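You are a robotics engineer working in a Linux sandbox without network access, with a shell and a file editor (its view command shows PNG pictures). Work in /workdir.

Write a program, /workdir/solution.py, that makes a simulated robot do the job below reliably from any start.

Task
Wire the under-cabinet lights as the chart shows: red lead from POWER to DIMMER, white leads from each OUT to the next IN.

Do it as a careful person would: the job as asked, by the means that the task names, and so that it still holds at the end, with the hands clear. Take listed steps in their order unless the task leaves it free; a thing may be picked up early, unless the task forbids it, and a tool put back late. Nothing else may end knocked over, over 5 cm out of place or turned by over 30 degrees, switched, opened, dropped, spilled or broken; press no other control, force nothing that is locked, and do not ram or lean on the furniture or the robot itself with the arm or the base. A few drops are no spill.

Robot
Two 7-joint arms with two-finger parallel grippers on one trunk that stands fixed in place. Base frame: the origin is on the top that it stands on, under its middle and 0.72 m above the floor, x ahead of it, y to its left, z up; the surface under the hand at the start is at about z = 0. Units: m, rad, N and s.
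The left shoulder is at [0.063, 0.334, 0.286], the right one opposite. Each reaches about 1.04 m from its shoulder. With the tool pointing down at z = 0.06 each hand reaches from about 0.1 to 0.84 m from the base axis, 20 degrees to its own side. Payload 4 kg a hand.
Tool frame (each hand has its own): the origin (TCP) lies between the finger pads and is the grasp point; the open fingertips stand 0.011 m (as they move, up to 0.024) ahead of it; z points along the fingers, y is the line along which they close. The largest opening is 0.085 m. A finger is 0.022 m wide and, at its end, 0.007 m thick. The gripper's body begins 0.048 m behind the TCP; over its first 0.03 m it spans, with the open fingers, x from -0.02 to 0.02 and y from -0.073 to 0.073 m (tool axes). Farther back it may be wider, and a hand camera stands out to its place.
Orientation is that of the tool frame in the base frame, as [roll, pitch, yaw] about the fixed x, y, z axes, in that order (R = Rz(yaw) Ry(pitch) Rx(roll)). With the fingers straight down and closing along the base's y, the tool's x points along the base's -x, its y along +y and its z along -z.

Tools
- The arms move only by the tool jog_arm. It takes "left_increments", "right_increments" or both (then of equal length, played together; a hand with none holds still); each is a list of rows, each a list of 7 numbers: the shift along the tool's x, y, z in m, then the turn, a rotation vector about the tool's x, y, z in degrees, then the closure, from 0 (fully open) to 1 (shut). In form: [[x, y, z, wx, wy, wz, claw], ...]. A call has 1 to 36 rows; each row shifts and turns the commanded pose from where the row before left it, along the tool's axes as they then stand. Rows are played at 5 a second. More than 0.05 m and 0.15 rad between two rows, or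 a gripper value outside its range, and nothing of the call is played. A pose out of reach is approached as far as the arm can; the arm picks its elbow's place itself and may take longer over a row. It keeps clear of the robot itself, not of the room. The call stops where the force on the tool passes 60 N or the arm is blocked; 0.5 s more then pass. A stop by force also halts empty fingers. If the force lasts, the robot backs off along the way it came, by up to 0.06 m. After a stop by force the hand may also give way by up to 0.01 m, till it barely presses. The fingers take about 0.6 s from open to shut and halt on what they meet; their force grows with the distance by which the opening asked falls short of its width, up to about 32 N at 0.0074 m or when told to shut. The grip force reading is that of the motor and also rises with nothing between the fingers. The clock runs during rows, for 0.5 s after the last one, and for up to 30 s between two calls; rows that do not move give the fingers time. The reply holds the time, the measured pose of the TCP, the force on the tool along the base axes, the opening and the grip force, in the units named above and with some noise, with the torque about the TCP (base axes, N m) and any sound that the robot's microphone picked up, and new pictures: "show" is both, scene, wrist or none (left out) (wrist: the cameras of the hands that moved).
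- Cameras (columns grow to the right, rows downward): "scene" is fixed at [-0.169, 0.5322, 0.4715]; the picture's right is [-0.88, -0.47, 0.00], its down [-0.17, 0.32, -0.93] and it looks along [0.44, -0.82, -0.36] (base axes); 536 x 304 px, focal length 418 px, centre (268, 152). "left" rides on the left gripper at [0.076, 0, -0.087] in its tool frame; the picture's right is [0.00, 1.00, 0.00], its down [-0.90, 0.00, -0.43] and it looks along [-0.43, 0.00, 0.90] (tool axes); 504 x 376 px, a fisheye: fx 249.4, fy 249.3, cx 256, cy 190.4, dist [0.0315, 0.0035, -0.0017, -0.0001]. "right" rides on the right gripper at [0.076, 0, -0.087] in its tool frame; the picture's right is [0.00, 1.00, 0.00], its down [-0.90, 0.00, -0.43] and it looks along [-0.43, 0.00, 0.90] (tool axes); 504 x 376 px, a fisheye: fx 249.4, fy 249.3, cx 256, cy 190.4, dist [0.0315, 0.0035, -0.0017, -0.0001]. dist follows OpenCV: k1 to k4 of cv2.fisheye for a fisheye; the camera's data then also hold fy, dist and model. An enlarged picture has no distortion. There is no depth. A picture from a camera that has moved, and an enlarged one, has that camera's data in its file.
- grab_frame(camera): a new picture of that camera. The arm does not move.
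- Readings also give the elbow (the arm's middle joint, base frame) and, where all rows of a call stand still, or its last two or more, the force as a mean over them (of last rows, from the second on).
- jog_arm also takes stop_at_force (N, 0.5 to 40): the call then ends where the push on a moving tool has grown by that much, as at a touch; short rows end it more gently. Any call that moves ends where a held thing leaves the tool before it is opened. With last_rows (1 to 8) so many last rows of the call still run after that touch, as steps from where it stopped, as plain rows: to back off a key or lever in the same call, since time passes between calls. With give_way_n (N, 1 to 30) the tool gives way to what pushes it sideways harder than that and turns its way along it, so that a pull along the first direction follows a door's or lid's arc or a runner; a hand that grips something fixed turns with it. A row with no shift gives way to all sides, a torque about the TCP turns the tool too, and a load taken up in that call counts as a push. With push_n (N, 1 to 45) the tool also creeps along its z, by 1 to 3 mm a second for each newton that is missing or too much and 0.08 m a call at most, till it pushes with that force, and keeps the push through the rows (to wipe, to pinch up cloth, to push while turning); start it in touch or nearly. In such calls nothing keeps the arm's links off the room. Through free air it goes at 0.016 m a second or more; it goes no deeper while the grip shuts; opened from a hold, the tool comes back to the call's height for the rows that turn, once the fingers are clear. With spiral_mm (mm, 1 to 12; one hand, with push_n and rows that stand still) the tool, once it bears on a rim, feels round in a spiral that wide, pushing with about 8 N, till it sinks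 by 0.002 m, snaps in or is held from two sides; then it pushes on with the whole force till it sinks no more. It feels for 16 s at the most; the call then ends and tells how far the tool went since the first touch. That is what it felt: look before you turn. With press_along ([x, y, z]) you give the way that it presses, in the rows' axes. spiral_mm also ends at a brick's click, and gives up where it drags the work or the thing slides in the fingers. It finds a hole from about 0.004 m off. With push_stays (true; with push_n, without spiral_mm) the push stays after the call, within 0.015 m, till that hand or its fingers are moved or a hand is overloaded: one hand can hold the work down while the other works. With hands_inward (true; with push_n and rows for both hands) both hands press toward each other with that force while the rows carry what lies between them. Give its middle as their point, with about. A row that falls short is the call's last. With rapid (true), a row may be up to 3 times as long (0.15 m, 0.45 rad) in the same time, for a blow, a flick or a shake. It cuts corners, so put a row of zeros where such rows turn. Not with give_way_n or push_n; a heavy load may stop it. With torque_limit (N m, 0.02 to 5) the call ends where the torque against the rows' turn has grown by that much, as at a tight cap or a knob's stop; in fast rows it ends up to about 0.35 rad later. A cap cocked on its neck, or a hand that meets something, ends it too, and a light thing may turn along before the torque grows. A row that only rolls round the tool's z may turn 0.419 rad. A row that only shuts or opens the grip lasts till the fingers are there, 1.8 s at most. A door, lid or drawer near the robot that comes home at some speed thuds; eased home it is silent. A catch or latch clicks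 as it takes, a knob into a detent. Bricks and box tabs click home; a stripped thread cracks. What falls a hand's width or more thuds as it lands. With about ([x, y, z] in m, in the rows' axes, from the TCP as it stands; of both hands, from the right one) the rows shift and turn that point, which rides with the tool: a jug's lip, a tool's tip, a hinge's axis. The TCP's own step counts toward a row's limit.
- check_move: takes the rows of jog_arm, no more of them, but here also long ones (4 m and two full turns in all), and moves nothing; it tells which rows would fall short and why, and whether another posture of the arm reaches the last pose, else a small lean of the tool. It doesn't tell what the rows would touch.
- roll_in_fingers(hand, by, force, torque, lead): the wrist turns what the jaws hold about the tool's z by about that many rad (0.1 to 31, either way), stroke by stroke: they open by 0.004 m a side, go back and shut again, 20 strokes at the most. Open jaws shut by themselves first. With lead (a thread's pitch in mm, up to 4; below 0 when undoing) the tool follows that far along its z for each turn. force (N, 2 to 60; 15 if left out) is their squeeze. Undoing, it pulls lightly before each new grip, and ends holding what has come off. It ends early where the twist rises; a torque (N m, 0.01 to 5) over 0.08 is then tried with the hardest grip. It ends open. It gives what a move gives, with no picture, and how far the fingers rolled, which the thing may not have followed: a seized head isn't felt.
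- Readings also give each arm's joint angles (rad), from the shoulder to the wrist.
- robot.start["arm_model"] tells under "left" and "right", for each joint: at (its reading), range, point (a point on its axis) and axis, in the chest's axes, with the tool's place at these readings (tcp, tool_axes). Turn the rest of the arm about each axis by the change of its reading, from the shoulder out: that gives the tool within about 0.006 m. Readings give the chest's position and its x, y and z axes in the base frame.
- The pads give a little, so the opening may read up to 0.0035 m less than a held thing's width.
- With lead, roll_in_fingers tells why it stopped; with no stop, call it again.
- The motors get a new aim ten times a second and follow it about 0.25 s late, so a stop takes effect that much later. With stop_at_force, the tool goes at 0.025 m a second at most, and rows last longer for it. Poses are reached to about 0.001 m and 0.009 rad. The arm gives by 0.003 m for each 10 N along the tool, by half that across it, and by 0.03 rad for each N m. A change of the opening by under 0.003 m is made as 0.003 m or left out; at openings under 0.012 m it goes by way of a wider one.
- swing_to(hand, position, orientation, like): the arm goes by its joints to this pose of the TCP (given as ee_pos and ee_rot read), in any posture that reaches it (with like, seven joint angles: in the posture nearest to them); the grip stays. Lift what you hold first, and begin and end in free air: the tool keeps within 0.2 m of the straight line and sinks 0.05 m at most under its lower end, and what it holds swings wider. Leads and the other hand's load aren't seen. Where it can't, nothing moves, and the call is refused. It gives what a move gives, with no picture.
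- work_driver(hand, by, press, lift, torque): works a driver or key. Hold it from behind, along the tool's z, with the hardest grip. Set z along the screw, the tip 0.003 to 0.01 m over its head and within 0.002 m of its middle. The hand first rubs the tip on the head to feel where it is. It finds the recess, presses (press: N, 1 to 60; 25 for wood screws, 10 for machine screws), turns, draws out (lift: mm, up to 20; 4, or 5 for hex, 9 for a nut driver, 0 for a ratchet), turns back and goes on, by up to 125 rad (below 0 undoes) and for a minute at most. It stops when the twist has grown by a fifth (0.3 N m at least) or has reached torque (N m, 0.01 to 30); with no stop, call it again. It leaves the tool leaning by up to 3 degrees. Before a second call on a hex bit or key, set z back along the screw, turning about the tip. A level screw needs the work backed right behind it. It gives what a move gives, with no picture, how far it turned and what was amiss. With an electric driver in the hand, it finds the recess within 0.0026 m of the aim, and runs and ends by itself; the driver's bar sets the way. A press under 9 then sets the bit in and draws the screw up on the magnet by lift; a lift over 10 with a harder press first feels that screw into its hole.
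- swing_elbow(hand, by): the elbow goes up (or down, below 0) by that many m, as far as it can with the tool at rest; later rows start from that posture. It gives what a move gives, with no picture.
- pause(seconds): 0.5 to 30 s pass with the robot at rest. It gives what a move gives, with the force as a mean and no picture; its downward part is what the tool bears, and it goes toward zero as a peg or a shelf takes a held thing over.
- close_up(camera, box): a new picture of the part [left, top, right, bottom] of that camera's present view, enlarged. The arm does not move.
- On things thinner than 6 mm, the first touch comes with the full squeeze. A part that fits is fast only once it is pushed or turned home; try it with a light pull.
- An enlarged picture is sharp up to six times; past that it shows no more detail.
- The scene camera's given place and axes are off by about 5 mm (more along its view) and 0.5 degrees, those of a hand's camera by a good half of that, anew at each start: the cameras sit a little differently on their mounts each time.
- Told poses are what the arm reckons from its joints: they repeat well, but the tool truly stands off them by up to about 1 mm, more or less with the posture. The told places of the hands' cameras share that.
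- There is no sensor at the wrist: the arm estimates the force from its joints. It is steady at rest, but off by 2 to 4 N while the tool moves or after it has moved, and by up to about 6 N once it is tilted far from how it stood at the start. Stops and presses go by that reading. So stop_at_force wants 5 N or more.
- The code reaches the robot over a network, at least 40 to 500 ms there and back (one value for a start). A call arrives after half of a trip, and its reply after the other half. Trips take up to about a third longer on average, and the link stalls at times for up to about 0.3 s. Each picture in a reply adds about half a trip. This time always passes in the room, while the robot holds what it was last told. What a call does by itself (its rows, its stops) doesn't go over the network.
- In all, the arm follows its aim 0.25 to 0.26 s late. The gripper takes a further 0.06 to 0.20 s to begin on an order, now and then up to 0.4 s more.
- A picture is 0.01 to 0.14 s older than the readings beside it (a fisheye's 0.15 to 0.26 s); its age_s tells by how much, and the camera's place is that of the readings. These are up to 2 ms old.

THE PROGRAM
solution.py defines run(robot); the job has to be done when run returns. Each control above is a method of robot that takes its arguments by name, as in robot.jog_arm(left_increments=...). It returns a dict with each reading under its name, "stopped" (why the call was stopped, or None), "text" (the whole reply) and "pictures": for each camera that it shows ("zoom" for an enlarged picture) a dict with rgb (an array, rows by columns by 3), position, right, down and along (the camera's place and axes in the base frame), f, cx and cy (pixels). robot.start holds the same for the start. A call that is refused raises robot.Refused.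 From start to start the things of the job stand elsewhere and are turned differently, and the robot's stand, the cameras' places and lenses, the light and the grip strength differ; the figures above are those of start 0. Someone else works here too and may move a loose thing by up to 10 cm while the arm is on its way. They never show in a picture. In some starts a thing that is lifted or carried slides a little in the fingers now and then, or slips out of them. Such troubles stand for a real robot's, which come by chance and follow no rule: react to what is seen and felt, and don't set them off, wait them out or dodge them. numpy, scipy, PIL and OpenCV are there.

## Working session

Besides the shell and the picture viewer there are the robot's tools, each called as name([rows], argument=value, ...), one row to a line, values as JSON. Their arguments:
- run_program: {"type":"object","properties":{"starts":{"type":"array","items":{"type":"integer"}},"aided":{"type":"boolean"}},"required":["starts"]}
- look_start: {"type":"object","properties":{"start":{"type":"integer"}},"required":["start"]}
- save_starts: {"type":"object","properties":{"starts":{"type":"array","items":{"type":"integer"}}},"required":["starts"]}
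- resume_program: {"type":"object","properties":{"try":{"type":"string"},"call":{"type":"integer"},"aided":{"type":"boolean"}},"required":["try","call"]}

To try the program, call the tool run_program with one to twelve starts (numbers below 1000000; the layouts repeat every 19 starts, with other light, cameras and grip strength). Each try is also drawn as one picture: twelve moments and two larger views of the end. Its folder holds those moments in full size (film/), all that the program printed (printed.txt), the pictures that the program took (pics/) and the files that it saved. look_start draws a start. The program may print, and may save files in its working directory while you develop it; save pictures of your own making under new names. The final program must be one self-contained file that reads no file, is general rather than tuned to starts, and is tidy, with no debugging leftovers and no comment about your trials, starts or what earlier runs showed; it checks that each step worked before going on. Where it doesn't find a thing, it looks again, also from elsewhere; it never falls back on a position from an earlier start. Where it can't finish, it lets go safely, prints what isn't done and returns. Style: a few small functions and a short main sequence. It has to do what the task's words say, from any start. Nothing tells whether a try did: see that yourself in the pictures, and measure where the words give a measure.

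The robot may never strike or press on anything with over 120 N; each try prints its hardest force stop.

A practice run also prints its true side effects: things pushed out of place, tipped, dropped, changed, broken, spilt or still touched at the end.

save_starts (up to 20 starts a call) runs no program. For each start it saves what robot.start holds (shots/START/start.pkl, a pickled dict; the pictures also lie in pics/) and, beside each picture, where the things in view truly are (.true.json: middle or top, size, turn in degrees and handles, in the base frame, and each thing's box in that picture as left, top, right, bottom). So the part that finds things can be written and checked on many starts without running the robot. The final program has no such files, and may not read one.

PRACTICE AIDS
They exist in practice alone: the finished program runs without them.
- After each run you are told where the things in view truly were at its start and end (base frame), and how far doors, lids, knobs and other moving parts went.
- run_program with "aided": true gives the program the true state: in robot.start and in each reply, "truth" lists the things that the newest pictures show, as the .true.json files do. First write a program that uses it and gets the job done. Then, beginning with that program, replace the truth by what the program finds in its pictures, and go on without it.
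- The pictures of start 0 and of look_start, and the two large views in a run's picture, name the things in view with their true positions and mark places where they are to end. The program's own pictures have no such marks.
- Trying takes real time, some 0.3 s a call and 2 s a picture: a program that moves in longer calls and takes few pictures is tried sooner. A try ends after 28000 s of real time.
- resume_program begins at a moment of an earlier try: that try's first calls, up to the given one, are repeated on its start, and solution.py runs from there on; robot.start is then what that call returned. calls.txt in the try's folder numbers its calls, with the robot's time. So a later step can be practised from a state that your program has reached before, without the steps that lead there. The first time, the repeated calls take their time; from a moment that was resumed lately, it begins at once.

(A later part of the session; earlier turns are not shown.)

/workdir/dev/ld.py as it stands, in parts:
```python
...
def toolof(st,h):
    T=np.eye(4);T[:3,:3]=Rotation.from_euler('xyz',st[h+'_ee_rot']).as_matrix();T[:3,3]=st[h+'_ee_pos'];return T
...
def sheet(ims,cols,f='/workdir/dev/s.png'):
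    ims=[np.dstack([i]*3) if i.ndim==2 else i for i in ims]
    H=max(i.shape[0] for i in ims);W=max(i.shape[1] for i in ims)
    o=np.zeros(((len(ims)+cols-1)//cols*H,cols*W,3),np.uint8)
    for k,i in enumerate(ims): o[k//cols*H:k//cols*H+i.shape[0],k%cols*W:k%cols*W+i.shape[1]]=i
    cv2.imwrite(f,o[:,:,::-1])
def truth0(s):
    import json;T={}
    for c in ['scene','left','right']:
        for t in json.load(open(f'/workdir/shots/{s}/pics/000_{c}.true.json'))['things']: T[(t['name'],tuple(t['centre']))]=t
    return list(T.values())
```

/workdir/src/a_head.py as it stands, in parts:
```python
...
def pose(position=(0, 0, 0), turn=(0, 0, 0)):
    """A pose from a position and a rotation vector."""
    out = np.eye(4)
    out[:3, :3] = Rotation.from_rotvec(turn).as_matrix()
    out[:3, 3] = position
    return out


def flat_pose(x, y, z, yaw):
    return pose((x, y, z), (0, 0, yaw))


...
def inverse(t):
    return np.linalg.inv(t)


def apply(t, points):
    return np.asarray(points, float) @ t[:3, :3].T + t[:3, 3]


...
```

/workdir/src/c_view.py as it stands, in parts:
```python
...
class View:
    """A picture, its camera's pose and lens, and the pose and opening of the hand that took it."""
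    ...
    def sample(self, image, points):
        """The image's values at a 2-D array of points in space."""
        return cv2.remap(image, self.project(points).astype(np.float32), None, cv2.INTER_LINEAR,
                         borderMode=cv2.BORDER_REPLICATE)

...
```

View /workdir/dev/s.png

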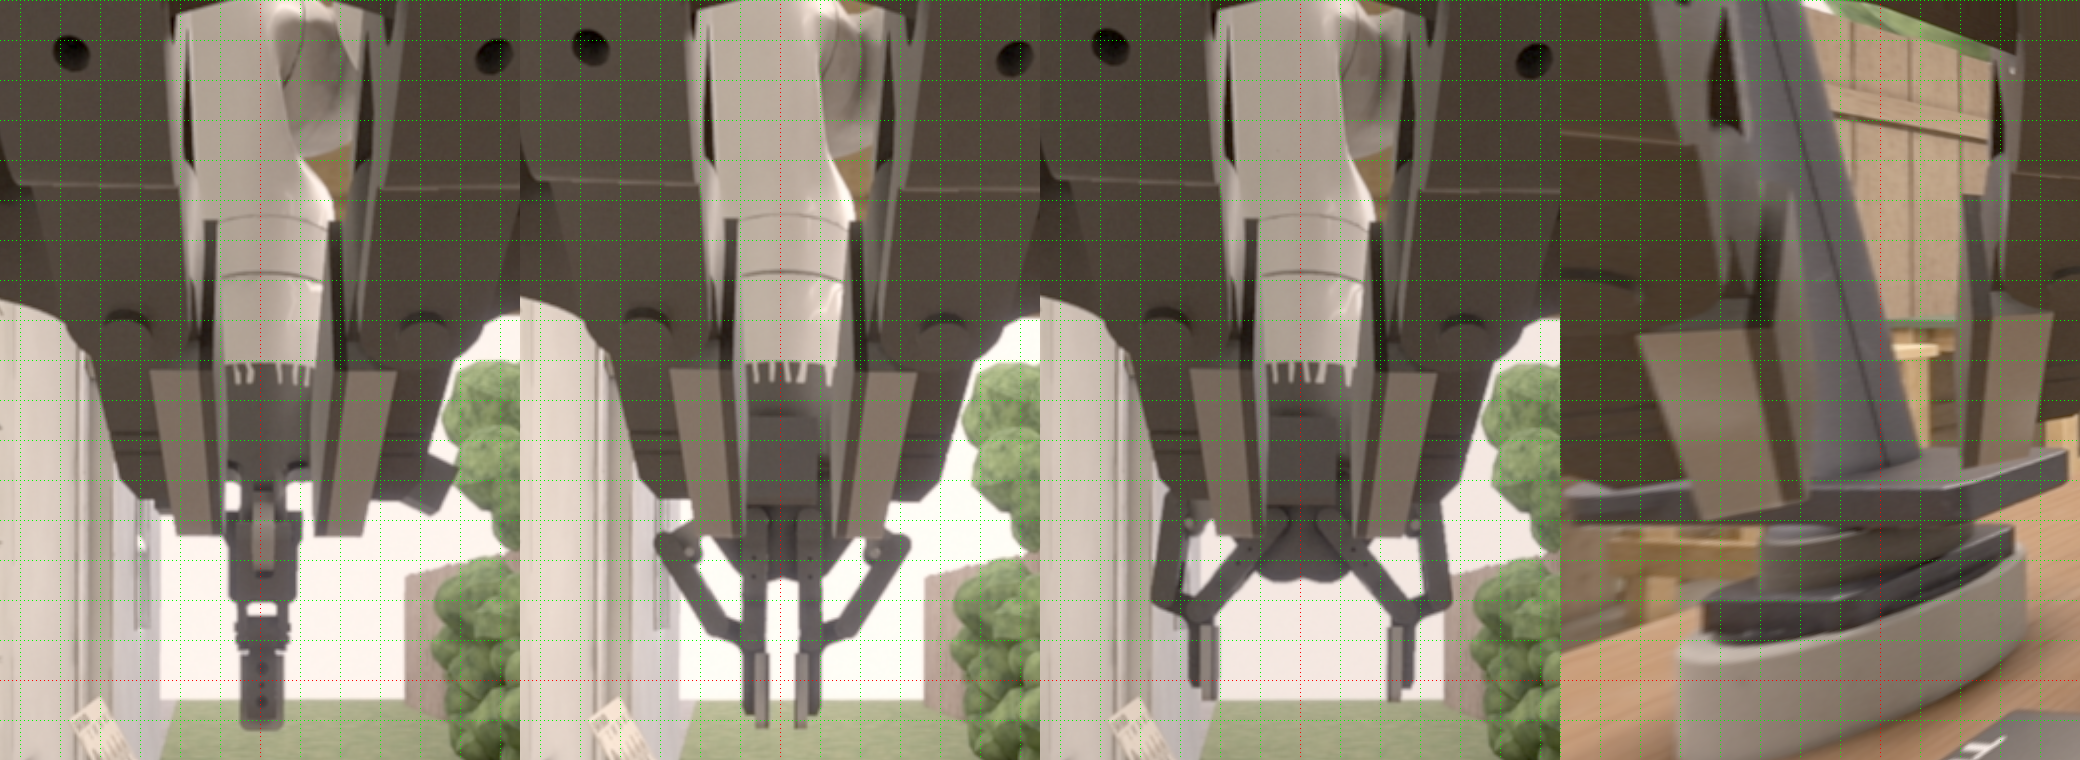

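```bash
cd /workdir; sed -n 12,14p runs/008_start11/printed.txt | cut -c1-200; cat > dev/t7.py <<'E'
exec(open('/workdir/dev/ld.py').read())
import json
def lp(f):
    c=json.load(open(f[:-4]+'.json'));c={k:(np.array(v) if isinstance(v,list) else v) for k,v in c.items()};c['rgb']=cv2.imread(f)[:,:,::-1].copy();return c
def rect(p,T,ax,a0,a1,z0,z1,st,grid):
    v=View(p,np.eye(4),0,np.eye(4))
    a,z=np.meshgrid(np.arange(a0,a1,st),np.arange(z0,z1,st*np.sign(z1-z0)))
    P=np.zeros(a.shape+(3,));P[...,ax]=a;P[...,2]=z
    im=v.sample(255*(v.rgb/255)**0.6,apply(T,P)).astype(np.uint8)
    for k in np.arange(-50,50):
        c=int(round((k*grid-a0)/st));r=int(round((k*grid-z0)/st*np.sign(z1-z0)))
        if 0<=c<im.shape[1]: im[::4,c]=(0,255,0) if k else (255,0,0)
        if 0<=r<im.shape[0]: im[r,::4]=(0,255,0) if k else (255,0,0)
    print(apply(inverse(T),v.eye));return im
ims=[]
d=pickle.load(open('shots/6/start.pkl','rb'));ims.append(rect(d['pictures']['scene'],np.eye(4),0,-0.3,0.15,0.6,-0.05,0.001,0.05))
d=pickle.load(open('shots/1/start.pkl','rb'));ims.append(rect(d['pictures']['scene'],toolof(d,'right'),0,-0.1,0.125,-0.285,0.04,0.0005,0.02))
d=pickle.load(open('shots/15/start.pkl','rb'));ims.append(rect(d['pictures']['scene'],toolof(d,'right'),0,-0.1,0.125,-0.285,0.04,0.0005,0.02))
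d=pickle.load(open('shots/16/start.pkl','rb'));ims.append(rect(d['pictures']['scene'],toolof(d,'left'),1,-0.11,0.115,-0.285,0.04,0.0005,0.02))
for s in (1,3,16,12):
    d=pickle.load(open(f'shots/{s}/start.pkl','rb'));c=[t for t in truth0(s) if 'chart' in t['name']][0]
    T=flat_pose(*c['centre'][:2],0,np.radians(c['yaw']))
    sg=np.sign(apply(inverse(T),d['pictures']['scene']['position'])[0])
    ims.append(rect(d['pictures']['scene'],T@pose((0.21*sg,0,0)),1,-0.2,0.25,0.35,-0.05,0.001,0.05))
sheet(ims,4)
E
python3 dev/t7.py
```

```text
0 0 base  [0.066, -0.33, 0.044] row 1, 3 (row 1: joint 4 at its end (1 is at the shoulder); short by 0.006 m and 0.0 rad; no clear posture reaches the last pose from here)
0 0 trunk [0.105, 0.0, 0.044] row 3 (row 3: the arm would meet the robot's body; short by 0.095 m and 0.0 rad; no clear posture reaches the last pose from here)
0 -15 base  [0.092, -0.33, 0.044] row 1, 2, 3 (row 1: joint 4 at its end (1 is at the shoulder); short by 0.032 m and 0.052 rad; no clear posture reaches the last pose from here)
[-0.2511  0.5379  0.4553]
[ 0.3378 -0.4789 -0.2023]
[-0.4596 -0.6125 -0.2411]
[-0.818   0.3672 -0.0712]
[ 0.5904 -0.5755  0.4594]
[ 0.5237 -0.6383  0.4761]
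[-0.3483 -0.6963  0.3668]
[ 0.3034 -0.8369  0.3703]
```

View /workdir/dev/s.png

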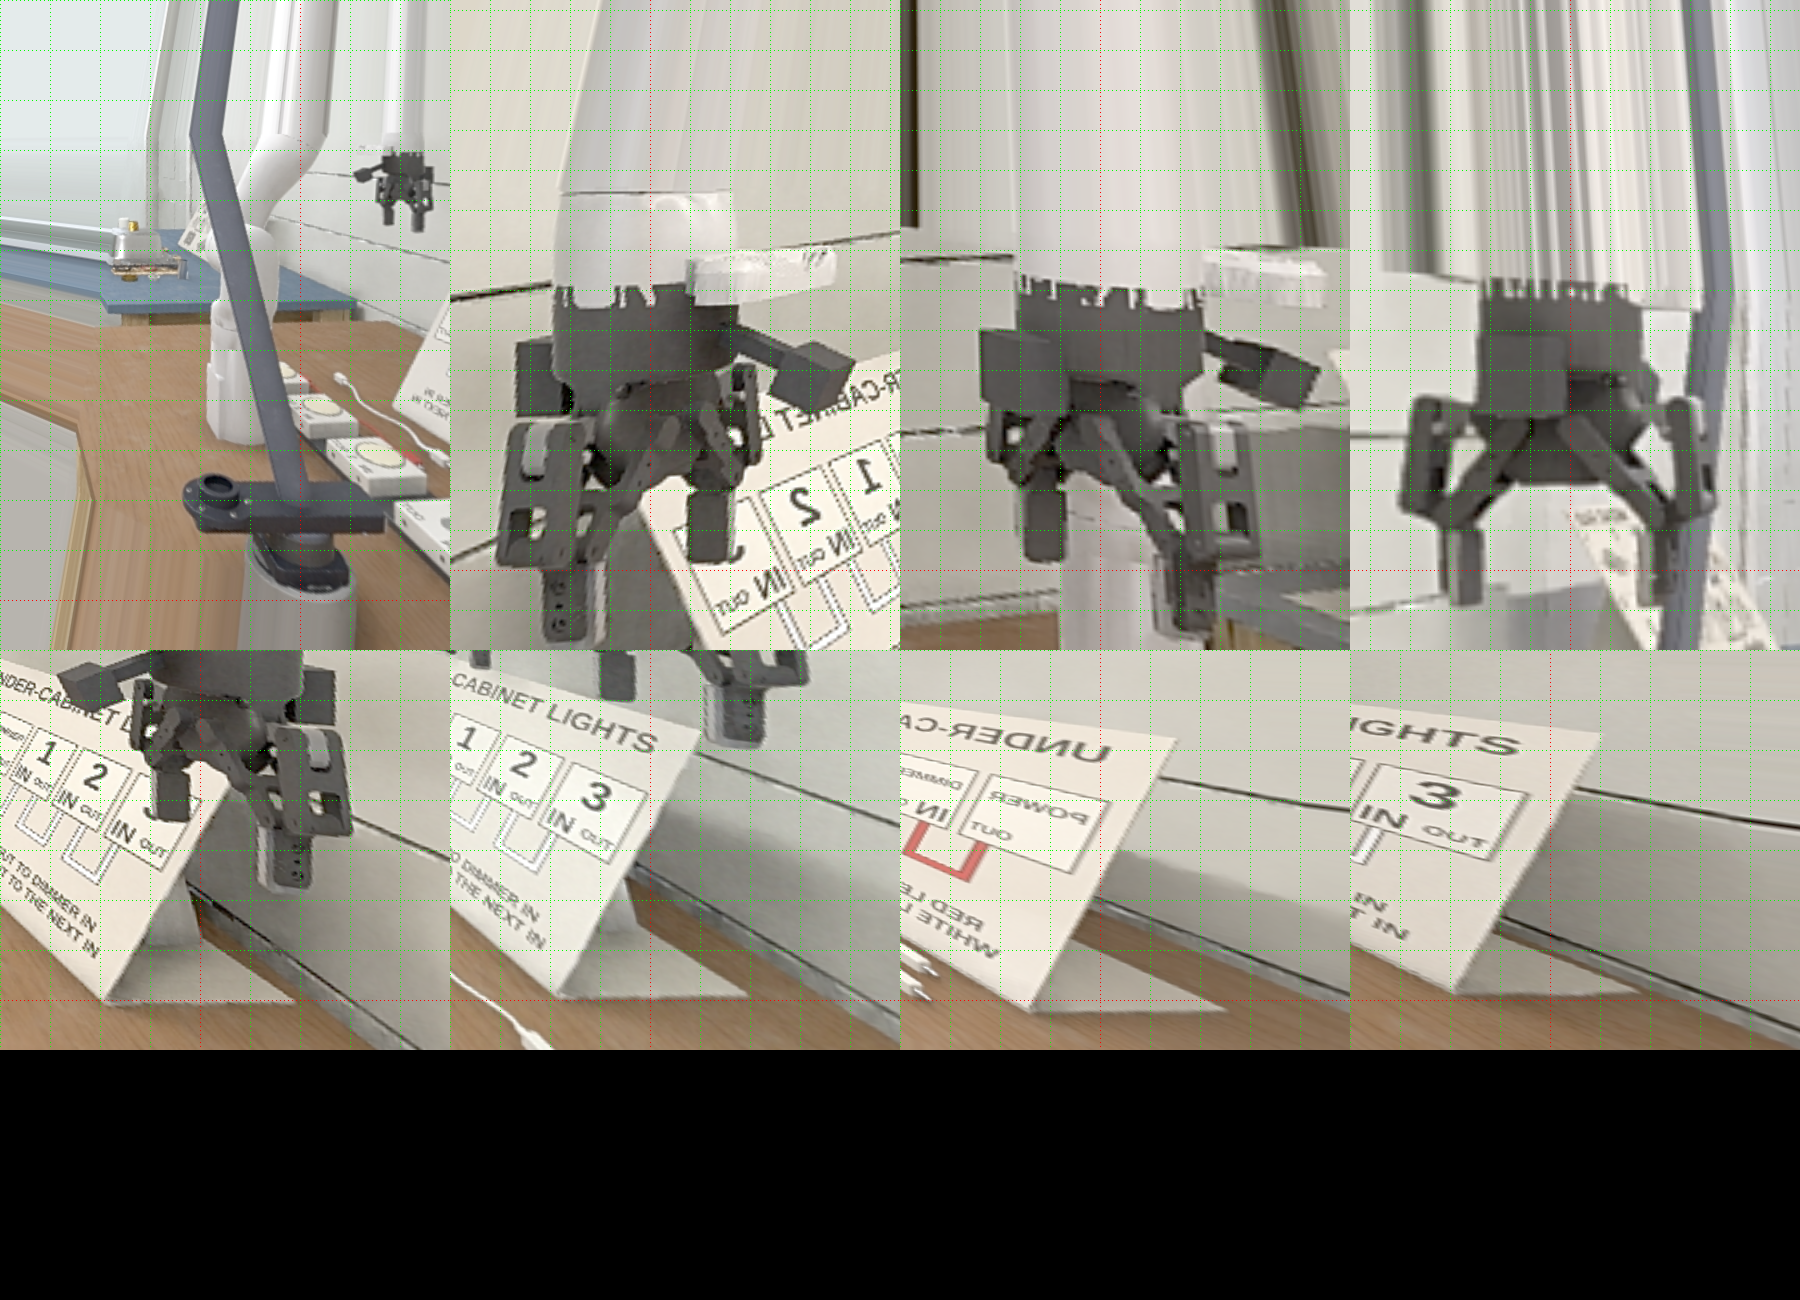

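```bash
cd /workdir && ls -la . src dev runs | head -120 && cat src/a_head.py src/b_model.py src/c_view.py
```

```text
.:
total 48
drwxr-xr-x  8 agent agent 4096 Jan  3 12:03 .
drwxr-xr-x 22 root  root  4096 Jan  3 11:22 ..
drwxr-xr-x  2 agent agent 4096 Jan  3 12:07 dev
drwxr-xr-x  2 agent agent 4096 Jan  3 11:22 pics
drwxr-xr-x 26 agent agent 4096 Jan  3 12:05 runs
drwxr-xr-x 21 agent agent 4096 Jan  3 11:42 shots
-rw-r--r--  1 agent agent 8209 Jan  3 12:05 solution.py
drwxr-xr-x  2 agent agent 4096 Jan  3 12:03 src
drwxr-xr-x  3 agent agent 4096 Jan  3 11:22 start0

dev:
total 20280
drwxr-xr-x 2 agent agent    4096 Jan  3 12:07 .
drwxr-xr-x 8 agent agent    4096 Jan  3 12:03 ..
-rw-r--r-- 1 agent agent    6331 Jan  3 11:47 all0.py
-rw-r--r-- 1 agent agent    1704 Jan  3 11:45 geo.py
-rw-r--r-- 1 agent agent    1622 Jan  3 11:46 kin.py
-rw-r--r-- 1 agent agent    1643 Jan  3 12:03 ld.py
-rw-r--r-- 1 agent agent    1702 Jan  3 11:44 lib0.py
-rw-r--r-- 1 agent agent    1303 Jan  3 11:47 lib1.py
-rw-r--r-- 1 agent agent 3490613 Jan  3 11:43 m0.png
-rw-r--r-- 1 agent agent 3526727 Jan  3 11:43 m1.png
-rw-r--r-- 1 agent agent 3527667 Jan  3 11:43 m2.png
-rw-r--r-- 1 agent agent 3527041 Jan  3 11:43 m3.png
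-rw-r--r-- 1 agent agent 2604122 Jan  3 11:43 m4.png
-rw-r--r-- 1 agent agent     489 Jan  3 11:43 mont.py
-rw-r--r-- 1 agent agent    3200 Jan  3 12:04 rails.pkl
-rw-r--r-- 1 agent agent 2291381 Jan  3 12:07 s.png
-rw-r--r-- 1 agent agent 1700287 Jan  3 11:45 s2.png
-rw-r--r-- 1 agent agent     440 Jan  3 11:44 sheet.py
-rw-r--r-- 1 agent agent     715 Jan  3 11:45 t1.py
-rw-r--r-- 1 agent agent     642 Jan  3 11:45 t2.py
-rw-r--r-- 1 agent agent     664 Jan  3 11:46 t3.py
-rw-r--r-- 1 agent agent    1872 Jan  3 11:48 t4.py
-rw-r--r-- 1 agent agent    1586 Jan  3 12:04 t5.py
-rw-r--r-- 1 agent agent     991 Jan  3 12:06 t6.py
-rw-r--r-- 1 agent agent    1719 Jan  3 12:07 t7.py

runs:
total 104
drwxr-xr-x 26 agent agent 4096 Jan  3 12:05 .
drwxr-xr-x  8 agent agent 4096 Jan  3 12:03 ..
drwxr-xr-x  3 agent agent 4096 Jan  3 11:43 002_start1
drwxr-xr-x  4 agent agent 4096 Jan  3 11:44 003_start12
drwxr-xr-x  4 agent agent 4096 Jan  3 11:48 004_start12
drwxr-xr-x  4 agent agent 4096 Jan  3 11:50 005_start12
drwxr-xr-x  4 agent agent 4096 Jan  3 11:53 006_start0
drwxr-xr-x  4 agent agent 4096 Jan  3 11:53 006_start1
drwxr-xr-x  4 agent agent 4096 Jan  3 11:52 006_start2
drwxr-xr-x  4 agent agent 4096 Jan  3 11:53 006_start3
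drwxr-xr-x  4 agent agent 4096 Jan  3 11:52 006_start4
drwxr-xr-x  4 agent agent 4096 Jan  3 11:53 006_start5
drwxr-xr-x  4 agent agent 4096 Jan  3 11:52 006_start6
drwxr-xr-x  4 agent agent 4096 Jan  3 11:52 006_start7
drwxr-xr-x  4 agent agent 4096 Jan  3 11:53 006_start8
drwxr-xr-x  4 agent agent 4096 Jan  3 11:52 006_start9
drwxr-xr-x  4 agent agent 4096 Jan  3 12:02 007_start10
drwxr-xr-x  4 agent agent 4096 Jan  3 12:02 007_start11
drwxr-xr-x  4 agent agent 4096 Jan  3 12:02 007_start12
drwxr-xr-x  4 agent agent 4096 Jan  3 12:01 007_start13
drwxr-xr-x  4 agent agent 4096 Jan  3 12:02 007_start14
drwxr-xr-x  4 agent agent 4096 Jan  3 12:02 007_start15
drwxr-xr-x  4 agent agent 4096 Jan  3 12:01 007_start16
drwxr-xr-x  4 agent agent 4096 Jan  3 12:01 007_start17
drwxr-xr-x  4 agent agent 4096 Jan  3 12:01 007_start18
drwxr-xr-x  4 agent agent 4096 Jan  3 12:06 008_start11

src:
total 28
drwxr-xr-x 2 agent agent 4096 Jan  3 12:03 .
drwxr-xr-x 8 agent agent 4096 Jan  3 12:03 ..
-rw-r--r-- 1 agent agent 1860 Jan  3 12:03 a_head.py
-rw-r--r-- 1 agent agent  270 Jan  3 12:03 b_model.py
-rw-r--r-- 1 agent agent 9758 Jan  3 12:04 c_view.py
"""Wire the under-cabinet lights: red lead POWER -> DIMMER, white leads from each OUT to the next IN.

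Poses are 4 x 4 matrices in the base frame.
Rail frame: origin on the table under the middle of the dimmer's front, x toward light 3, y into the sockets.
Plug frame: origin in the middle of its body, x toward the pin, z up when it lies flat.
Chart frame: origin in the middle of its front foot, x along the foot, y toward its back.
"""
import itertools
from dataclasses import dataclass

import cv2
import numpy as np
from scipy import ndimage
from scipy.optimize import least_squares
from scipy.spatial.transform import Rotation

HANDS = ("left", "right")

# ---------------------------------------------------------------- geometry


def pose(position=(0, 0, 0), turn=(0, 0, 0)):
    """A pose from a position and a rotation vector."""
    out = np.eye(4)
    out[:3, :3] = Rotation.from_rotvec(turn).as_matrix()
    out[:3, 3] = position
    return out


def flat_pose(x, y, z, yaw):
    return pose((x, y, z), (0, 0, yaw))


def unpose(t):
    """The position and rotation vector of a pose, as six numbers."""
    return np.r_[t[:3, 3], Rotation.from_matrix(t[:3, :3]).as_rotvec()]


def inverse(t):
    return np.linalg.inv(t)


def apply(t, points):
    return np.asarray(points, float) @ t[:3, :3].T + t[:3, 3]


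def heading(t):
    return np.arctan2(t[1, 0], t[0, 0])


def wrap(angle):
    return (angle + np.pi) % (2 * np.pi) - np.pi


def length(v):
    return np.linalg.norm(v, axis=-1)


def unit(v):
    return v / np.maximum(length(v), 1e-12)[..., None]


def corners(low, high):
    return np.array(list(itertools.product(*zip(low, high))), float)


def rounded(low, high, radius):
    """A convex part: a box with rounded edges, as inner corners and a radius."""
    return corners(np.add(low, radius), np.subtract(high, radius)), radius


# ---------------------------------------------------------------- the things of the job

PITCH = 0.135
MODULES = [((k * PITCH - 0.044, 0, 0.012), (k * PITCH + 0.044, 0.08, 0.038)) for k in range(4)]
MODULE_PARTS = [rounded(low, high, 0.002) for low, high in MODULES]


# ---------------------------------------------------------------- pictures


class View:
    """A picture, its camera's pose and lens, and the pose and opening of the hand that took it."""

    def __init__(self, picture, tool, width, correction):
        self.rgb = picture["rgb"].astype(np.float32)
        told = np.eye(4)
        told[:3] = np.column_stack([picture[key] for key in ("right", "down", "along", "position")])
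        self.tool, self.width = tool, width
        self.shift = tool @ correction @ inverse(tool)
        self.camera = self.shift @ told
        self.eye = self.camera[:3, 3]
        self.focal = np.array([picture["f"], picture.get("fy", picture["f"])])
        self.centre = np.array([picture["cx"], picture["cy"]])
        self.fisheye = picture["dist"] if picture.get("model") == "fisheye" else None

    def project(self, points):
        local = (points - self.eye) @ self.camera[:3, :3]
        if self.fisheye is None:
            return local[..., :2] / np.maximum(local[..., 2:], 1e-4) * self.focal + self.centre
        angle = np.arctan2(length(local[..., :2]), local[..., 2])
        bent = angle * (1 + angle ** 2 * np.polyval(self.fisheye[::-1], angle ** 2))
        return unit(local[..., :2]) * bent[..., None] * self.focal + self.centre

    def sample(self, image, points):
        """The image's values at a 2-D array of points in space."""
        return cv2.remap(image, self.project(points).astype(np.float32), None, cv2.INTER_LINEAR,
                         borderMode=cv2.BORDER_REPLICATE)

    def shows(self, points):
        """Which points lie within the picture and are not behind the camera's own gripper."""
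        pixel = self.project(points)
        seen = np.all((pixel > 2) & (pixel < np.subtract(self.rgb.shape[1::-1], 3)), axis=-1)
        if self.fisheye is not None:
            seen &= length(pixel - self.centre) < 262
        eye, local = apply(inverse(self.tool), self.eye), apply(inverse(self.tool), points)
        for x in (-0.012, 0.0, 0.012, 0.021):
            share = (eye[0] - x) / np.maximum(eye[0] - local[..., 0], 1e-6)
            y, z = (eye[k] + share * (local[..., k] - eye[k]) for k in (1, 2))
            out = np.abs(y) - self.width / 2
            tip = finger_tip(self.width)
            finger = (x < 0.02) & (z < tip + 0.002) & (out > -0.001) & (out < 0.016)
            linkage = (z < tip - 0.034) & (out > -0.003 + 0.9 * (z - tip + 0.04)) & (np.abs(y) < 0.08)
            seen &= ~((share < 1) & (finger | linkage))
        return seen


def finger_tip(width):
    """How far the fingertips stand ahead of the tool's origin at this opening."""
    return 0.024 - 0.013 * (width / 0.085) ** 2


class Grid:
    """Evenly spaced points on a level plane; rows run along the frame's y, columns along its x."""

    def __init__(self, frame, low, high, step, z):
        self.frame, self.low, self.step, self.z = frame, np.array(low), step, z
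        columns, rows = np.meshgrid(*(np.arange(int((b - a) / step)) for a, b in zip(low, high)))
        self.points = self.place(np.dstack([columns, rows]))

    def place(self, cells):
        flat = self.low + np.asarray(cells) * self.step
        return apply(self.frame, np.concatenate([flat, np.full_like(flat[..., :1], self.z)], axis=-1))


def tinted(view):
    """Per pixel, how white and how red it is (0 to 1), judged against the colour of the table."""
    around = Grid(flat_pose(*view.eye[:2], 0, 0), (-1, -1), (1, 1), 0.03, 0).points
    around = view.eye * (1, 1, 0) + (around - view.eye * (1, 1, 0)) * min(0.4, 1.5 * view.eye[2])
    logs = np.log(view.sample(view.rgb, around)[view.shows(around)] + 8)
    near = length(logs[:, None] - logs[None, ::5]) < 0.15
    warm = logs[:, 0] - logs[:, 2] >= np.percentile(logs[:, 0] - logs[:, 2], 60)
    table = np.median(logs[near[:, np.argmax(near[warm].sum(0))]], axis=0)
    red, green, blue = np.moveaxis(np.log(view.rgb + 8) - table, 2, 0)
    return np.clip(np.minimum(blue, 1.5 * green + 0.3) / 0.9, 0, 1), np.clip((red - green) / 0.7, 0, 1) * (red > -0.6)


def overhead(views, grid):
    """The views' whiteness on a grid, one layer for each view, NaN where that view doesn't show it."""
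    return np.array([np.where(v.shows(grid.points), v.sample(v.white, grid.points), np.nan) for v in views])


def match_pattern(image, grid, pattern, reach, yaws):
    """The level pose at which pattern(x, y), with weights from -1 to 1, best matches an image; and its score."""
    count = int(reach / grid.step)
    x, y = np.meshgrid(*[np.arange(-count, count + 1) * grid.step] * 2)
    best = (-np.inf, None)
    for yaw in yaws:
        weights = pattern(x * np.cos(yaw) + y * np.sin(yaw), y * np.cos(yaw) - x * np.sin(yaw)).astype(np.float32)
        score = cv2.filter2D(image.astype(np.float32), -1, weights, borderType=cv2.BORDER_CONSTANT)
        score /= np.abs(weights).sum()
        if score.max() > best[0]:
            row, column = np.unravel_index(score.argmax(), score.shape)
            best = (score.max(), flat_pose(*grid.place((column, row))[:2], 0, yaw + heading(grid.frame)))
    return best[1], best[0]


def outline(parts, eye, spacing):
    """Points on the silhouette of convex parts as seen from eye, and the outward normals there."""
    points, normals = [], []
    for vertices, radius in parts:
        along = unit(vertices.mean(0) - eye)
        across = np.linalg.svd(along[None])[2][1:]
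        flat = (vertices - eye) @ across.T / ((vertices - eye) @ along)[:, None]
        hull = vertices[cv2.convexHull((flat * 1e3).astype(np.float32), returnPoints=False)[:, 0]]
        for a, b in zip(hull, np.roll(hull, -1, axis=0)):
            count = int(length(b - a) / spacing + 0.5)
            normal = unit(np.cross(a - eye, b - a))
            normal *= np.sign(normal @ (a - vertices.mean(0)))
            points += [a + (b - a) * (k + 0.5) / count + radius * normal for k in range(count)]
            normals += [normal] * count
    return np.reshape(points, (-1, 3)), np.reshape(normals, (-1, 3))


def edge_offsets(view, image, points, normals, reach):
    """How far along each normal the image falls most steeply, and by which share it falls there."""
    pixel = length(points - view.eye) / view.focal[0]
    step = np.maximum(0.5 * pixel, reach / 25)
    offsets = np.arange(-30, 31) * step[:, None]
    profile = view.sample(image, points[:, None] + offsets[..., None] * normals[:, None])
    fall = -ndimage.gaussian_filter1d(profile, 1.5, axis=1, order=1)
    share = fall / (ndimage.gaussian_filter1d(profile, 2.5, axis=1) + 20)
    peak = np.argmax(share * (np.abs(offsets) <= np.maximum(reach, 2 * pixel)[:, None]), axis=1)
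    window = np.maximum(fall, 0) ** 2 * (np.abs(np.arange(61) - peak[:, None] + 0.5) < 4) + 1e-9
    return (window * offsets).sum(1) / window.sum(1), 4 * share[np.arange(len(peak)), peak], pixel


def fit_outline(view, image, parts, guess, leeway, reaches, spacing):
    """Move a thing's pose until its silhouette lies on the image's edges.

    leeway holds the standard deviations of the guess along and about the thing's own axes.
    Returns the pose, its information matrix and the share of the visible silhouette that was matched.
    """
    found, prior = guess, np.diag(1 / np.square(leeway))
    information, matched = np.zeros((6, 6)), 0.0
    for reach in reaches:
        points, normals = outline(parts, apply(inverse(found), view.eye), spacing)
        seen = view.shows(apply(found, points))
        if seen.sum() < 8:
            return guess, np.zeros((6, 6)), 0.0
        points, normals = points[seen], normals[seen]
        offset, contrast, pixel = edge_offsets(view, image, apply(found, points), normals @ found[:3, :3].T, reach)
        rows, noise = np.hstack([normals, np.cross(points, normals)]), 0.5 * pixel + 1e-4
        moved, change = unpose(inverse(guess) @ found), np.zeros(6)
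        for tolerance in reach * np.array([1, 0.5, 0.3, 0.2, 0.15]):
            miss = (offset - rows @ change) / np.maximum(tolerance, noise)
            weight = (contrast > 0.12) / (1 + miss ** 2) ** 2 / noise ** 2 / 4
            information = rows.T * weight @ rows
            change = np.linalg.solve(information + prior, rows.T * weight @ offset - prior @ moved)
        found = found @ pose(change[:3], change[3:])
        matched = np.mean((contrast > 0.12) & (np.abs(offset - rows @ change) < 2 * noise))
    return found, information, matched


def rail_pattern(x, y):
    """Four white tops with darker gaps and borders."""
    x = x + 1.5 * PITCH
    index = np.clip(np.round(x / PITCH), 0, 3)
    beside, behind = np.abs(x - index * PITCH), np.abs(y)
    top = (beside < 0.04) & (behind < 0.037)
    gap = (beside > 0.052) & (beside < 0.12) & (behind < 0.037)
    border = (beside < 0.07) & (behind > 0.047) & (behind < 0.057)
    return top * 1.0 - gap * 1.0 - border * 0.5


def find_rail(views):
    """The rail's rough pose and the score of the match; the black power supply marks its first end."""
    grid = Grid(np.eye(4), (-0.3, -0.9), (1.2, 0.9), 0.006, 0.038)
    layers = overhead(views, grid)
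    image = np.nansum(2 * layers - 1, axis=0) / np.maximum(np.isfinite(layers).sum(0), 1)
    middle, score = match_pattern(image, grid, rail_pattern, 0.33, np.radians(np.arange(0, 180, 2)))
    choices = [middle @ flat_pose(0, 0, 0, yaw) @ pose((-1.5 * PITCH, -0.04, 0)) for yaw in (0, np.pi)]
    warmth = []
    for rail in choices:
        top = Grid(rail, (-0.185, 0.01), (-0.11, 0.05), 0.005, 0.04).points
        colours = np.vstack([v.sample(v.rgb, top)[v.shows(top)] for v in views])
        warmth.append(np.median(np.log((colours[:, 0] + 8) / (colours[:, 2] + 8))) if len(colours) else 0.4)
    return choices[int(np.argmin(warmth))], score
```

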